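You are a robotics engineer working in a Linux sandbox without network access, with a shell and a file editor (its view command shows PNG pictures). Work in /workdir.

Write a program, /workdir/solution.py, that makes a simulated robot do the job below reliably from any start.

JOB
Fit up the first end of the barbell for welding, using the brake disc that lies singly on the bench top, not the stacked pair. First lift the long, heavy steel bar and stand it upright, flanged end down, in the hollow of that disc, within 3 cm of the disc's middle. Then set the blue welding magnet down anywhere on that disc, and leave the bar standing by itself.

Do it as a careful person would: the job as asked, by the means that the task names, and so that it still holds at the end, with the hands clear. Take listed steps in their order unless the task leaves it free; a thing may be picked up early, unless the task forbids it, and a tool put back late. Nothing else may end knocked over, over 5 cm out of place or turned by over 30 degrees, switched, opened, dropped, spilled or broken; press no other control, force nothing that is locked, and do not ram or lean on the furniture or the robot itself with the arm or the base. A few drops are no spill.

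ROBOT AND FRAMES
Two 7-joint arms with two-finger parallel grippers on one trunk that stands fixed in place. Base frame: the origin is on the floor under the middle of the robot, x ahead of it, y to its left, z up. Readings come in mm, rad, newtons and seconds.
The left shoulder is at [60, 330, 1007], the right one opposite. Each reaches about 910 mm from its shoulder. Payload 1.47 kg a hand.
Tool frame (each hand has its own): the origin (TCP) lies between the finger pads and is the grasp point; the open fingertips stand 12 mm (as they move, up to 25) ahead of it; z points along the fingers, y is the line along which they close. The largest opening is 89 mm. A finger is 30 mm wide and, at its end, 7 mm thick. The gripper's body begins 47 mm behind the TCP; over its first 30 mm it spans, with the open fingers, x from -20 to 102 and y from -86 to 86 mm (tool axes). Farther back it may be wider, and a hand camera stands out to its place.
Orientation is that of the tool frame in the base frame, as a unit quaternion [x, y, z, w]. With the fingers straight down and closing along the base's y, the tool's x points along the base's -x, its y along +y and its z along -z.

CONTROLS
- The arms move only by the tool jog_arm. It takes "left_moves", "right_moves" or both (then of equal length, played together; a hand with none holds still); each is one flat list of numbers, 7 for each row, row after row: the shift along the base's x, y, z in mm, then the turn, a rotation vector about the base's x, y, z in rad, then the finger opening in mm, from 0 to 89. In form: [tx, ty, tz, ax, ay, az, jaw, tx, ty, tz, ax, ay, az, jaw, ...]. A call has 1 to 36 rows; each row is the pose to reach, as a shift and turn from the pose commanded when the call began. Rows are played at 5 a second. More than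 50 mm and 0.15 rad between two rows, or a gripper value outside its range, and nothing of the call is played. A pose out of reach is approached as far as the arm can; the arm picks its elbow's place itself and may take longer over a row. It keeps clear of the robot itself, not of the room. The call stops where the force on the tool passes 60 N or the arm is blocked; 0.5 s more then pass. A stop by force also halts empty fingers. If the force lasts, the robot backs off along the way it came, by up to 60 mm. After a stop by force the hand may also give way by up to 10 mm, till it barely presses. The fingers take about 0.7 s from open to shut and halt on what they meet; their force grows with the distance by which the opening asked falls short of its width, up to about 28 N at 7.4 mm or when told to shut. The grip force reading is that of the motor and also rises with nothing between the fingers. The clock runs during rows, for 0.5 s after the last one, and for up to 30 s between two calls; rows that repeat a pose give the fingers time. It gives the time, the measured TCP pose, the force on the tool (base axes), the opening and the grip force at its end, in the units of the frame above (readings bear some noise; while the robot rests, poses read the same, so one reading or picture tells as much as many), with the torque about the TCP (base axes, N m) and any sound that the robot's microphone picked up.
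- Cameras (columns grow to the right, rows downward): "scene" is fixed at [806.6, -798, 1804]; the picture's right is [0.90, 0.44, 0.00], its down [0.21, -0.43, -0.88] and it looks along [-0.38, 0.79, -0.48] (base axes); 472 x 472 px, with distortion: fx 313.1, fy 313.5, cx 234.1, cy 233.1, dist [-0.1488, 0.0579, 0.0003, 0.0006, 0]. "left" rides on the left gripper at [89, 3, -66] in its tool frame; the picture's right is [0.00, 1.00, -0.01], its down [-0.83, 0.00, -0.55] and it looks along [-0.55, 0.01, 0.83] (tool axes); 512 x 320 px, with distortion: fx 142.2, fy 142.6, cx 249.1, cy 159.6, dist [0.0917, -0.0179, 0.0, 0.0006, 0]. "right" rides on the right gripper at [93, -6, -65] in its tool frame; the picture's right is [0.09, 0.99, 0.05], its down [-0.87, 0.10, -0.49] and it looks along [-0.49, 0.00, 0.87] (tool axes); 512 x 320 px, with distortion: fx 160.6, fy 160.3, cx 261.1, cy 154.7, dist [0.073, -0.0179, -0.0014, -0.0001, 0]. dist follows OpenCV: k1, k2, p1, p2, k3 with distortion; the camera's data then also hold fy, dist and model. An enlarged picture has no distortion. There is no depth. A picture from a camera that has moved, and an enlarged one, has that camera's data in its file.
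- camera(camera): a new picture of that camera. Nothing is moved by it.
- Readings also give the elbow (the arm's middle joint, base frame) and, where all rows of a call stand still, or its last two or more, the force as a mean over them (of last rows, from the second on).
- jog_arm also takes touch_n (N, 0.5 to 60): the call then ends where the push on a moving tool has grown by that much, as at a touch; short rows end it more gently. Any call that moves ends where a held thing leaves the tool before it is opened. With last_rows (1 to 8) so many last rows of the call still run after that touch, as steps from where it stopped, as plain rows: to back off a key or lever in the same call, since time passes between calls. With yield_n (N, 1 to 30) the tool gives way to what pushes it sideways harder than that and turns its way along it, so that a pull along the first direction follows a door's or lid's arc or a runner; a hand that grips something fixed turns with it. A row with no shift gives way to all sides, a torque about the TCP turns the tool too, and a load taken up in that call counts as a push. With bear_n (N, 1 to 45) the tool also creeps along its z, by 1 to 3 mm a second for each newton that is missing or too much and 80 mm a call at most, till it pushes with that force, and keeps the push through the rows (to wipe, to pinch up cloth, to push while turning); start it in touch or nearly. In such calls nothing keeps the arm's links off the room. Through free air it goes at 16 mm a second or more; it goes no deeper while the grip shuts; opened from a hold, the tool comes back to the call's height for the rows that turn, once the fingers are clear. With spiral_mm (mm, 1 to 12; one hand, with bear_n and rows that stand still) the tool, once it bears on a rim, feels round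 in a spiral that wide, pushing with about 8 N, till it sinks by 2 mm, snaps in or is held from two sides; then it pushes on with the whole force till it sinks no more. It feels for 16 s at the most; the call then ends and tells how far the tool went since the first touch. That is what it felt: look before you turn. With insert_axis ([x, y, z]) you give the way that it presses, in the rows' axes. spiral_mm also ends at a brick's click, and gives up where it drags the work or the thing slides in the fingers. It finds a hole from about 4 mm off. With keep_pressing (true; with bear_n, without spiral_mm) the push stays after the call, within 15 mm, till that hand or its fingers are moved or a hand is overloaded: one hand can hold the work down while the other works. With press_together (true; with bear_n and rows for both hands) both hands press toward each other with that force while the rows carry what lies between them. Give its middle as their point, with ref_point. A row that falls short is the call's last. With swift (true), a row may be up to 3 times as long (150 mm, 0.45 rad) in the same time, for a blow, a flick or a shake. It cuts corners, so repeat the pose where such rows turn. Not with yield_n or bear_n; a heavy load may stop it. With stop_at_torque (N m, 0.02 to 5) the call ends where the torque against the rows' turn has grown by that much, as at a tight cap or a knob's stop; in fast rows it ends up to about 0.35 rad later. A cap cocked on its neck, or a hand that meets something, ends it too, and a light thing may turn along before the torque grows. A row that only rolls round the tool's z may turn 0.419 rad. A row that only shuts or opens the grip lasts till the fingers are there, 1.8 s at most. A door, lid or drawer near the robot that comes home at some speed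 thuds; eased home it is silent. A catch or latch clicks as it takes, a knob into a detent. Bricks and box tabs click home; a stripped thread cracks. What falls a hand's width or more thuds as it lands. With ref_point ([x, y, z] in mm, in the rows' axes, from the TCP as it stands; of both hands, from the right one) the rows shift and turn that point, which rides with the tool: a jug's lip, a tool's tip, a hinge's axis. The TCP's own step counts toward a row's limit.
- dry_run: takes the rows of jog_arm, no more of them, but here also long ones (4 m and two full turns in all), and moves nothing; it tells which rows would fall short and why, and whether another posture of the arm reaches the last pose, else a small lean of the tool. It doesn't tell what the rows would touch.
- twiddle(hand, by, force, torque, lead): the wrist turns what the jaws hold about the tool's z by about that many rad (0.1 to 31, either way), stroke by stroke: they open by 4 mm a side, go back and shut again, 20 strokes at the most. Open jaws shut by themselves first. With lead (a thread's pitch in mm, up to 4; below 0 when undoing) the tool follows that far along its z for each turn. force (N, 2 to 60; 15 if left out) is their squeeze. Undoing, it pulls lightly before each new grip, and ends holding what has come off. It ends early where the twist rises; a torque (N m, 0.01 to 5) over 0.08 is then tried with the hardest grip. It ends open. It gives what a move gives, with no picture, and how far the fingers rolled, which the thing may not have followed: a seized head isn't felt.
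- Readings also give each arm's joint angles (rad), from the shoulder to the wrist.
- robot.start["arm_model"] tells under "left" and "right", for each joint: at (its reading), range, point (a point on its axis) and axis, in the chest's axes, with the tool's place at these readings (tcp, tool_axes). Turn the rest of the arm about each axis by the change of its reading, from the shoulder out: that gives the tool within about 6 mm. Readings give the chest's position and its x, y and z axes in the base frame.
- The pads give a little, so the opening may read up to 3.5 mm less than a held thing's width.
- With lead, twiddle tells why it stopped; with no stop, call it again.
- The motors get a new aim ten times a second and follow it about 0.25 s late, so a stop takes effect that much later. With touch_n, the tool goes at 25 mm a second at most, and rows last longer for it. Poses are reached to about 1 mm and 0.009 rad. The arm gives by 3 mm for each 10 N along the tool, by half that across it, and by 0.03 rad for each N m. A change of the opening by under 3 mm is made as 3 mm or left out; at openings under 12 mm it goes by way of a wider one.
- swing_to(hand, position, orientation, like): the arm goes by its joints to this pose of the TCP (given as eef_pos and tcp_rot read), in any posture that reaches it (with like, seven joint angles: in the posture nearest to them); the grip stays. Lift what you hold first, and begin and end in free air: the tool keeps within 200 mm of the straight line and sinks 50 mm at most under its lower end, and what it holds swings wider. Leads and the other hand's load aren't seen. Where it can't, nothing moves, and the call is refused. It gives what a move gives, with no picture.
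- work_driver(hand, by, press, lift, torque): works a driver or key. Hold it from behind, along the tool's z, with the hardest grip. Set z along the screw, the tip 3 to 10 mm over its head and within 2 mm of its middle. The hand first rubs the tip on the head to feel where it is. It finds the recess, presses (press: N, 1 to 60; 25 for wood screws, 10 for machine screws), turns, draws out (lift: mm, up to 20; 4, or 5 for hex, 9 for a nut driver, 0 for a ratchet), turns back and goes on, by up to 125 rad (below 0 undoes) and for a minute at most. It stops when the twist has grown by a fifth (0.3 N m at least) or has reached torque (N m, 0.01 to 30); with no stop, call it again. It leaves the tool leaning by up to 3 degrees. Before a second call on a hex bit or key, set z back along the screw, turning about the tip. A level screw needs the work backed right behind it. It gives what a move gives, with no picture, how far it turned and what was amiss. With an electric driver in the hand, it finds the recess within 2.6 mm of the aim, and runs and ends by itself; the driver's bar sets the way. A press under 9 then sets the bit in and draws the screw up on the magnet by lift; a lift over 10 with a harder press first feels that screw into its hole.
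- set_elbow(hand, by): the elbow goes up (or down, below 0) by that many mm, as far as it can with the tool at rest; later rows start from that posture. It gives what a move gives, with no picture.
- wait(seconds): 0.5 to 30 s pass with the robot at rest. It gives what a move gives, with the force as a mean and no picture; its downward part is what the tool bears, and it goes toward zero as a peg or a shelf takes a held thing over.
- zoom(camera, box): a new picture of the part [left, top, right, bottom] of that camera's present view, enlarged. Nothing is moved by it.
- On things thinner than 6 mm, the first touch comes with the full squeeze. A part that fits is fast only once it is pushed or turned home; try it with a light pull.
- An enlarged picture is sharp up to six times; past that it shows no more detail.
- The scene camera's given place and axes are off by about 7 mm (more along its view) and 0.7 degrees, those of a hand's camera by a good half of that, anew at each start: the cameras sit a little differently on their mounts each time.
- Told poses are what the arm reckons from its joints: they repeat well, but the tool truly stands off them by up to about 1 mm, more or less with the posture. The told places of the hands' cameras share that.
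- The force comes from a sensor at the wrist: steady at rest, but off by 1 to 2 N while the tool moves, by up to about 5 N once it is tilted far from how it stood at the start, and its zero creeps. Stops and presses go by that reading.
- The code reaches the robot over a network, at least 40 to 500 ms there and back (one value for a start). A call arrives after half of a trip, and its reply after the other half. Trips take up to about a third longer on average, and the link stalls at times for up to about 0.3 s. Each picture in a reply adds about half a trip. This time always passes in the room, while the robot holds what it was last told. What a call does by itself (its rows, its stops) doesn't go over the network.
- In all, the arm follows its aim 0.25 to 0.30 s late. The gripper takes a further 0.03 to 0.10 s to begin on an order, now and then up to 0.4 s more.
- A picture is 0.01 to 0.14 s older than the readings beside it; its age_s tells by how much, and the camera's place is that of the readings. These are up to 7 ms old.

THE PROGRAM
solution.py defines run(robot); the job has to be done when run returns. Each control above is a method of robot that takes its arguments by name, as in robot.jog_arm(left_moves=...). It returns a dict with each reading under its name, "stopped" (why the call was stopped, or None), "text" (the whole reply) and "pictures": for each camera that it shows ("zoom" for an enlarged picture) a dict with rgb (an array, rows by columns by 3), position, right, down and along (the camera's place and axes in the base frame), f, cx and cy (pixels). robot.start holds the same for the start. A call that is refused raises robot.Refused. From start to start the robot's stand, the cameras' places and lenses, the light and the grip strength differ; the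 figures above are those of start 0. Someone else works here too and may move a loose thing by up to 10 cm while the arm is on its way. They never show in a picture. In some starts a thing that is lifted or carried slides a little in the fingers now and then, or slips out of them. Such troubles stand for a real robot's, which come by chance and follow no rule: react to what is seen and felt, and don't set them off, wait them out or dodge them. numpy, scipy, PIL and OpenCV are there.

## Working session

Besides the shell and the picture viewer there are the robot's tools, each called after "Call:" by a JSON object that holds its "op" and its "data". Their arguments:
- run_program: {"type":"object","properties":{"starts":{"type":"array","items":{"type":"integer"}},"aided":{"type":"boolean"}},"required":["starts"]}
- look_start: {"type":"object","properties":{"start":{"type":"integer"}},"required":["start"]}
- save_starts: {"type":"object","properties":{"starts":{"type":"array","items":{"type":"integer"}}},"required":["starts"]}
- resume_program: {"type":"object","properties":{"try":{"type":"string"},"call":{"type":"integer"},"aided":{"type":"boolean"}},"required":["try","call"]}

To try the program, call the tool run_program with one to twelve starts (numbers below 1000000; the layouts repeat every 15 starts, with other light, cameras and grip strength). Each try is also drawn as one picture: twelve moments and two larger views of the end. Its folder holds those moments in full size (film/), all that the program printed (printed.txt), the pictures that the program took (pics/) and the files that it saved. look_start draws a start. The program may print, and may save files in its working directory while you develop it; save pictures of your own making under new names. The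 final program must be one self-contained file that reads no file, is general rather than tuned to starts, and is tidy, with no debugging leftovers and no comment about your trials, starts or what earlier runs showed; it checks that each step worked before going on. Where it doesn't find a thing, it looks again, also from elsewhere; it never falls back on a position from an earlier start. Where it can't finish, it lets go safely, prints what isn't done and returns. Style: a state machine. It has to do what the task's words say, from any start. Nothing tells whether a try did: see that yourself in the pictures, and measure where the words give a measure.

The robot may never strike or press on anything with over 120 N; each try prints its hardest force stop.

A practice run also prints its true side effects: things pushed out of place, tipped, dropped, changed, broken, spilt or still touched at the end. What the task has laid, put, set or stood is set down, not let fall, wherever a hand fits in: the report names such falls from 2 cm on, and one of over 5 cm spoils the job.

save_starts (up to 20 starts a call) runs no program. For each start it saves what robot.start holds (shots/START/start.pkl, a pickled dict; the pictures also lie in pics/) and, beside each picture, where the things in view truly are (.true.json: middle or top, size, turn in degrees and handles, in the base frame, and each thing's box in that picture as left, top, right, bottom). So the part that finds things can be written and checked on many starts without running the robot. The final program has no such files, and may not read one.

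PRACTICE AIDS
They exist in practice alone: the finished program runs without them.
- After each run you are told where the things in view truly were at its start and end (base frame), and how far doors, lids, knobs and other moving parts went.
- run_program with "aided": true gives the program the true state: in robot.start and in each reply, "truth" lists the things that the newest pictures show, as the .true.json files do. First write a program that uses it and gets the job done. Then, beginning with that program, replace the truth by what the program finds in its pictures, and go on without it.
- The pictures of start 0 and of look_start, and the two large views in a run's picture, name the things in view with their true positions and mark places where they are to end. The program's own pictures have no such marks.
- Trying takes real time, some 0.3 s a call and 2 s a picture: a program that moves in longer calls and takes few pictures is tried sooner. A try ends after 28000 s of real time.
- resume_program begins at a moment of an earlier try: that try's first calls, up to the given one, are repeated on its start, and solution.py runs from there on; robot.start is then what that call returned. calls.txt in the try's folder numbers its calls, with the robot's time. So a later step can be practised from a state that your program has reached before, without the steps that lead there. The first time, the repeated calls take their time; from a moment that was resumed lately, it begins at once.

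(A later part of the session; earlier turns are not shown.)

View /workdir/dev/a.png

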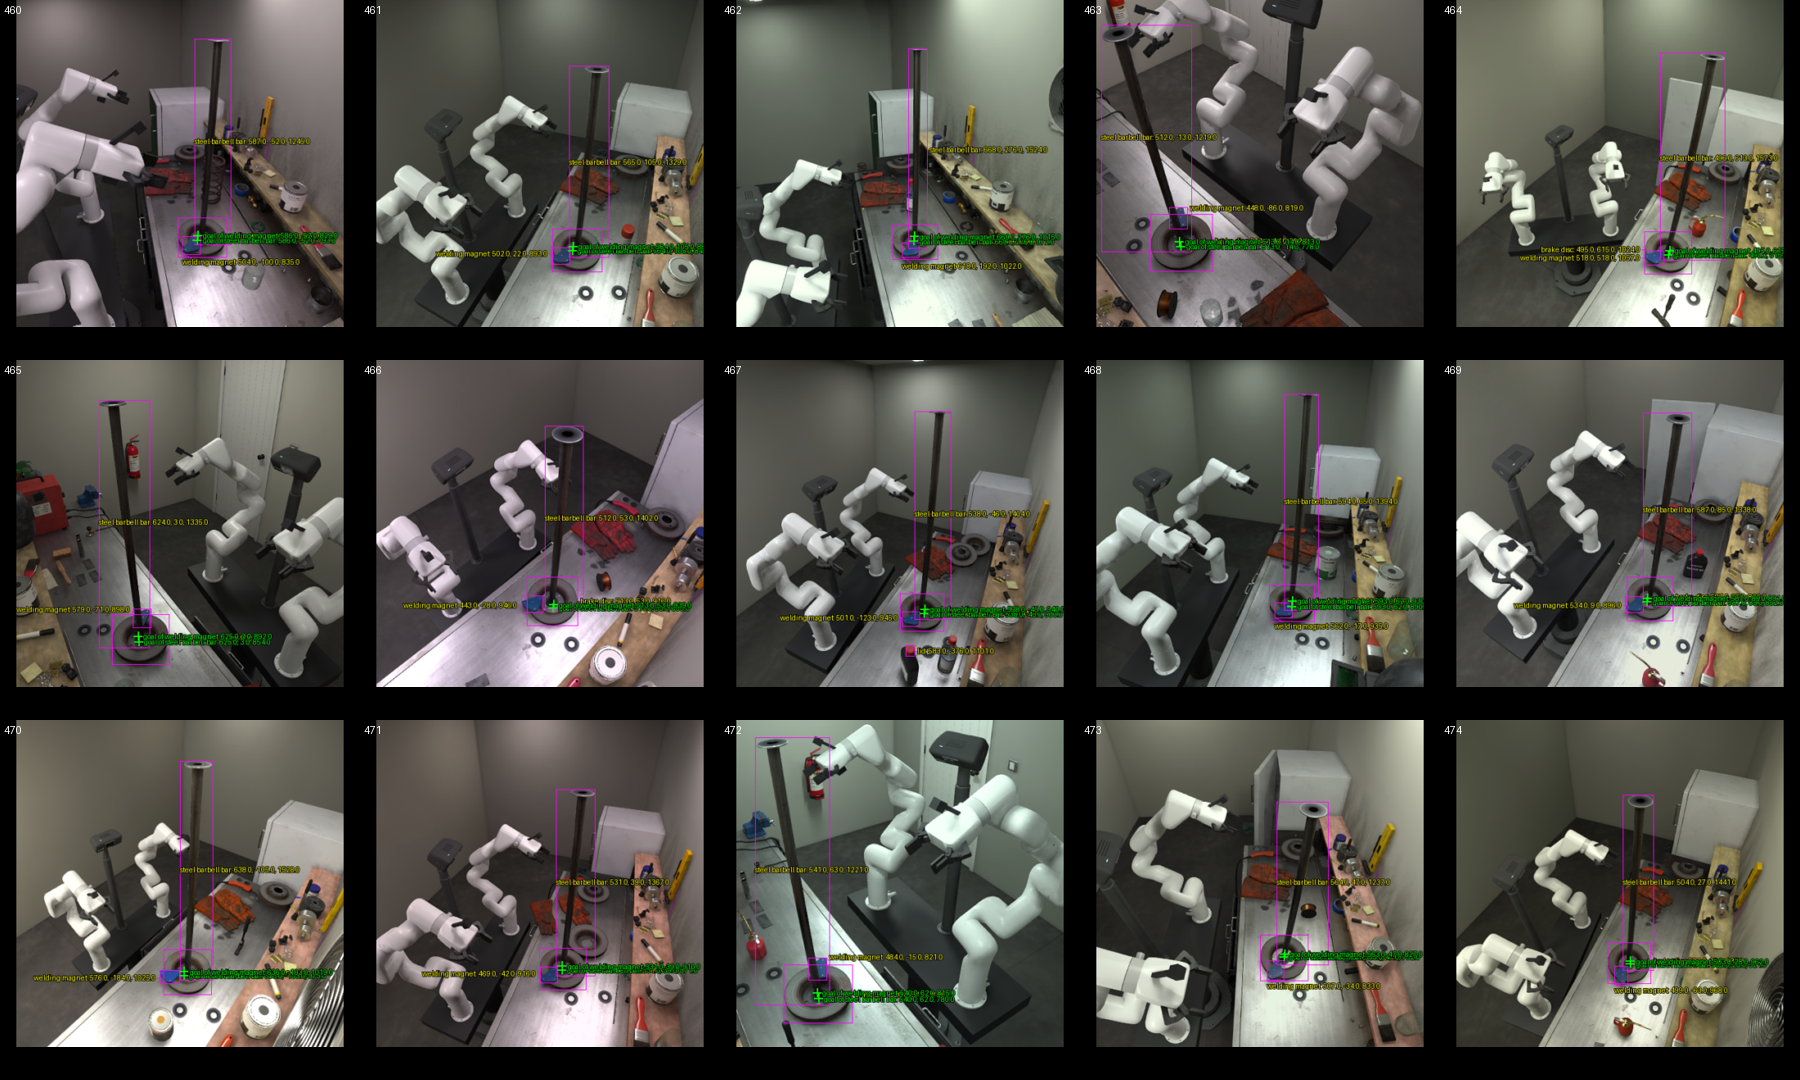

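View /workdir/runs/059_start463/film.png

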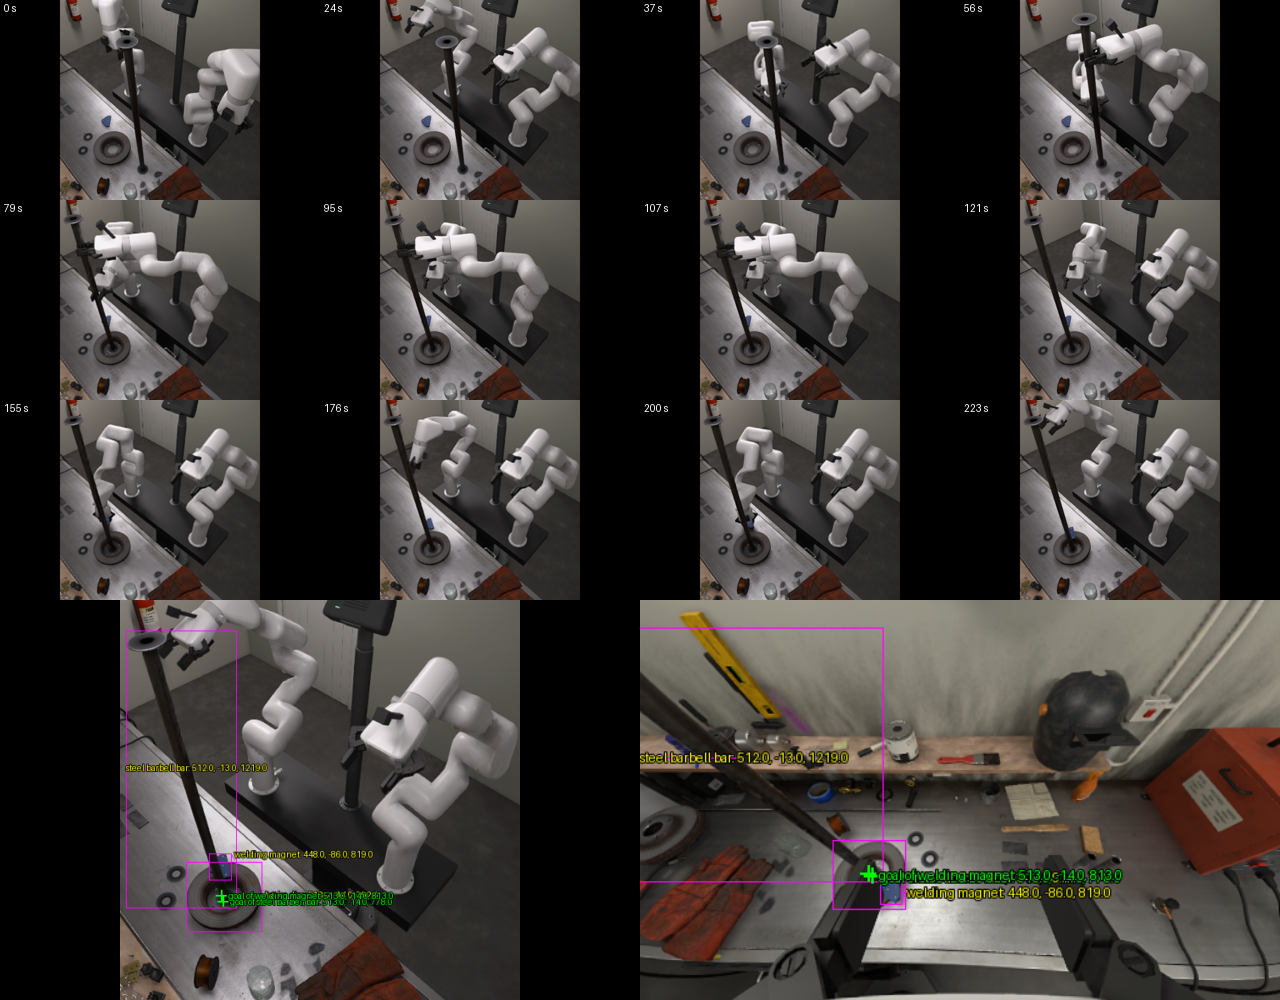

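View /workdir/runs/060_start474/film.png

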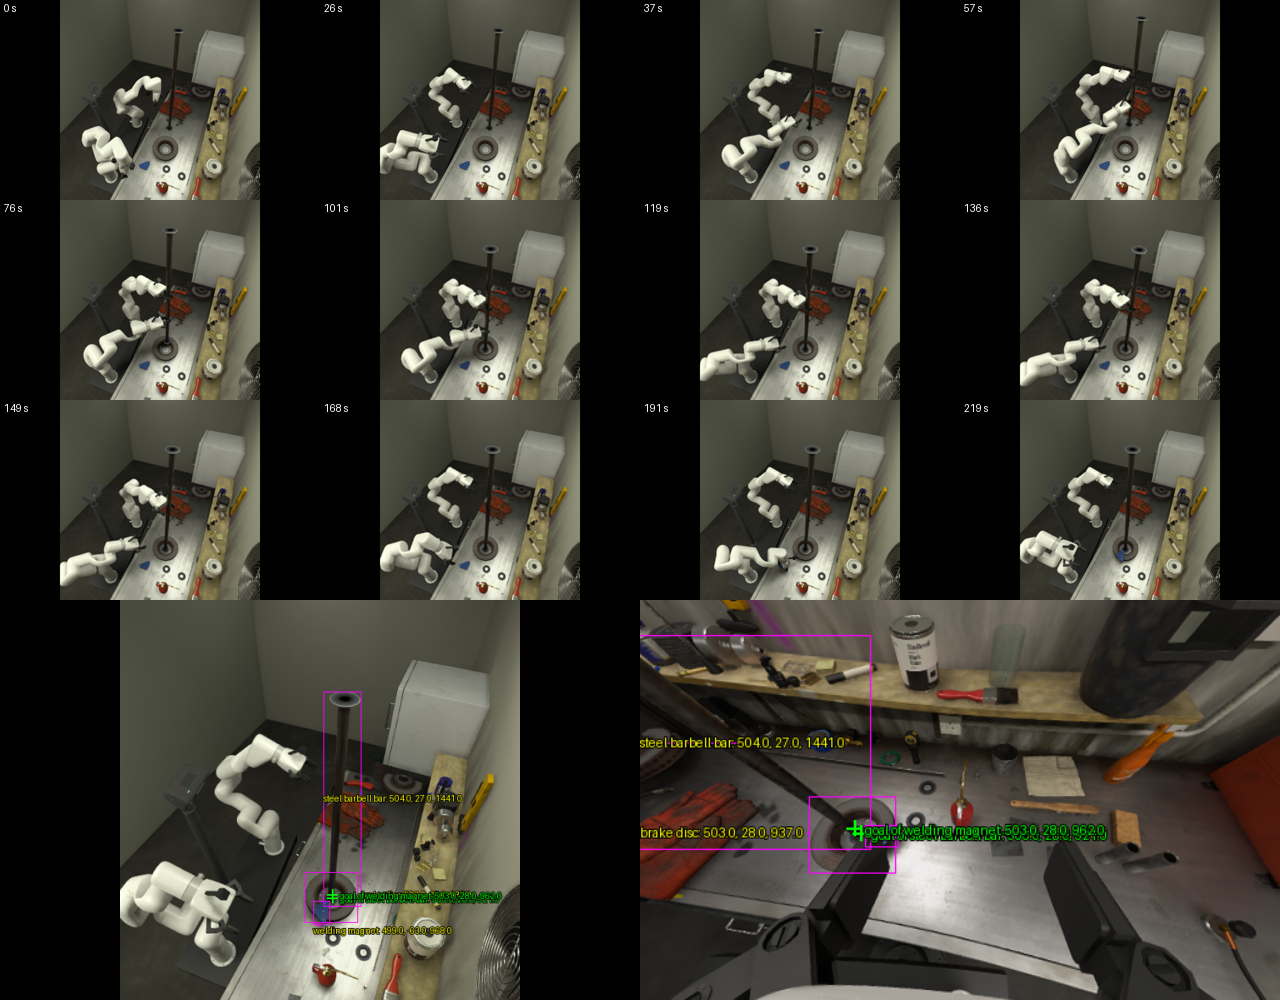

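```bash
cd /workdir && python - <<'EOF'
from PIL import Image, ImageDraw
import glob
fs=sorted(glob.glob('runs/059_start463/pics/*_right.png'))[-11:-2]
M=Image.new('RGB',(3*512,3*320))
for i,f in enumerate(fs):
    c=Image.open(f).convert('RGB'); ImageDraw.Draw(c).text((4,4),f.split('/')[-1],fill='yellow'); M.paste(c,(i%3*512,i//3*320))
M.save('dev/a.png')
EOF
sed -n 104,122p runs/059_start463/calls.txt
```

```text
104 145.3 s jog_arm
105 145.3 s camera
106 146.9 s jog_arm
107 149.4 s jog_arm
108 150.6 s jog_arm
109 151.7 s wait
110 152.8 s jog_arm
111 154.8 s jog_arm
112 154.8 s camera
113 154.9 s camera
114 156.9 s jog_arm
115 158.9 s jog_arm
116 160.5 s jog_arm
117 162.4 s jog_arm
118 163.8 s jog_arm
119 164.6 s jog_arm
120 164.6 s camera
121 164.7 s camera
122 164.8 s camera
```

View /workdir/dev/a.png

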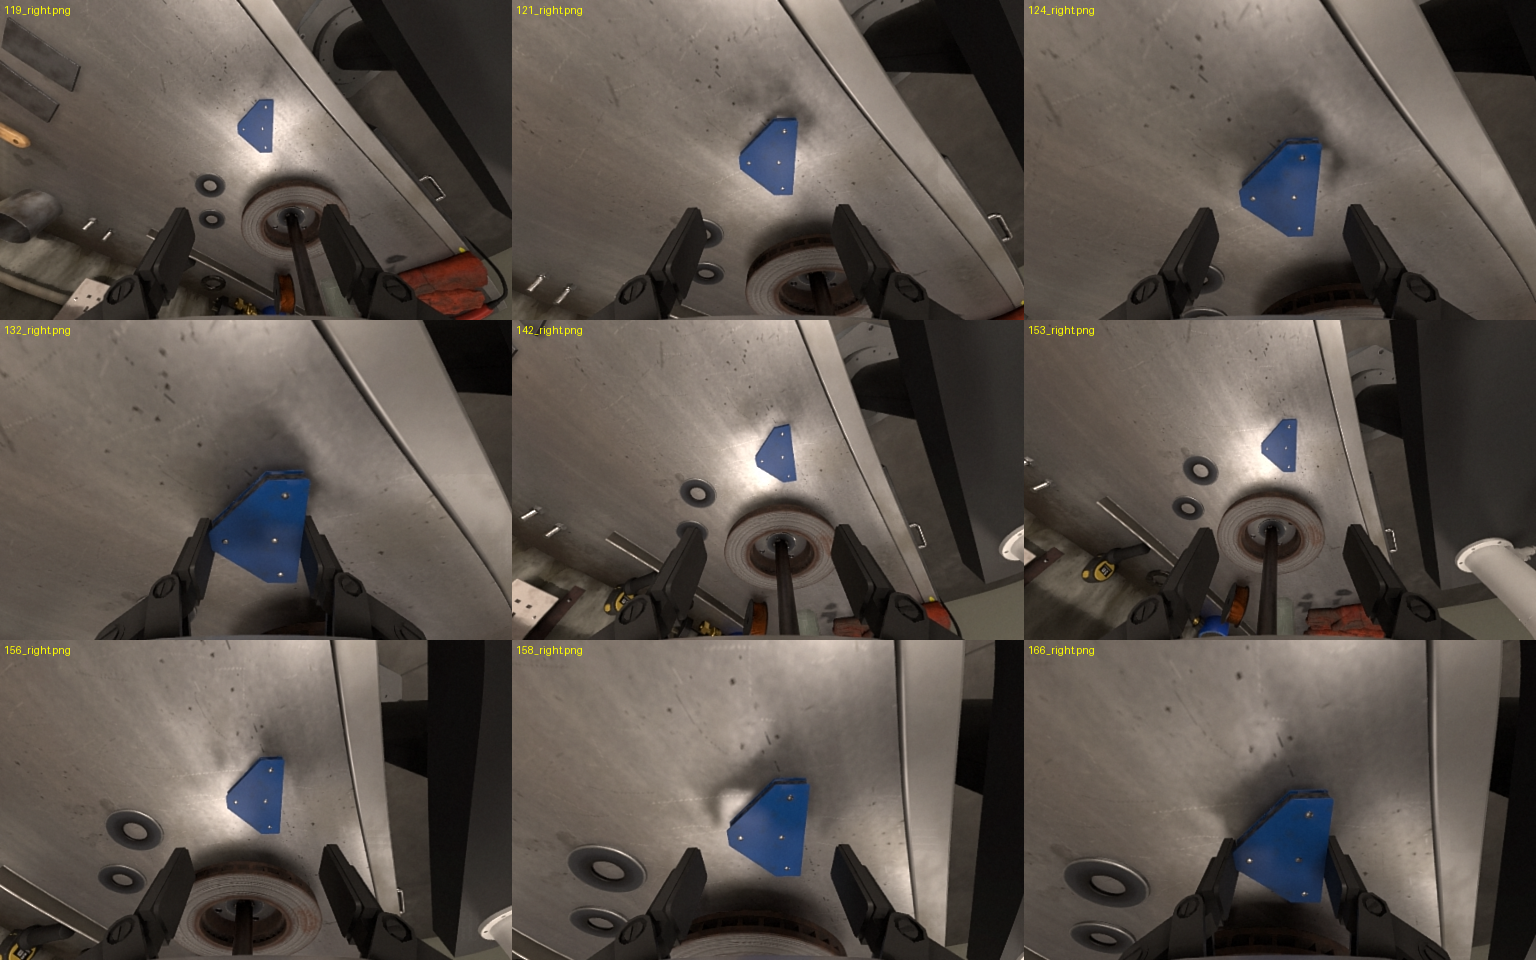

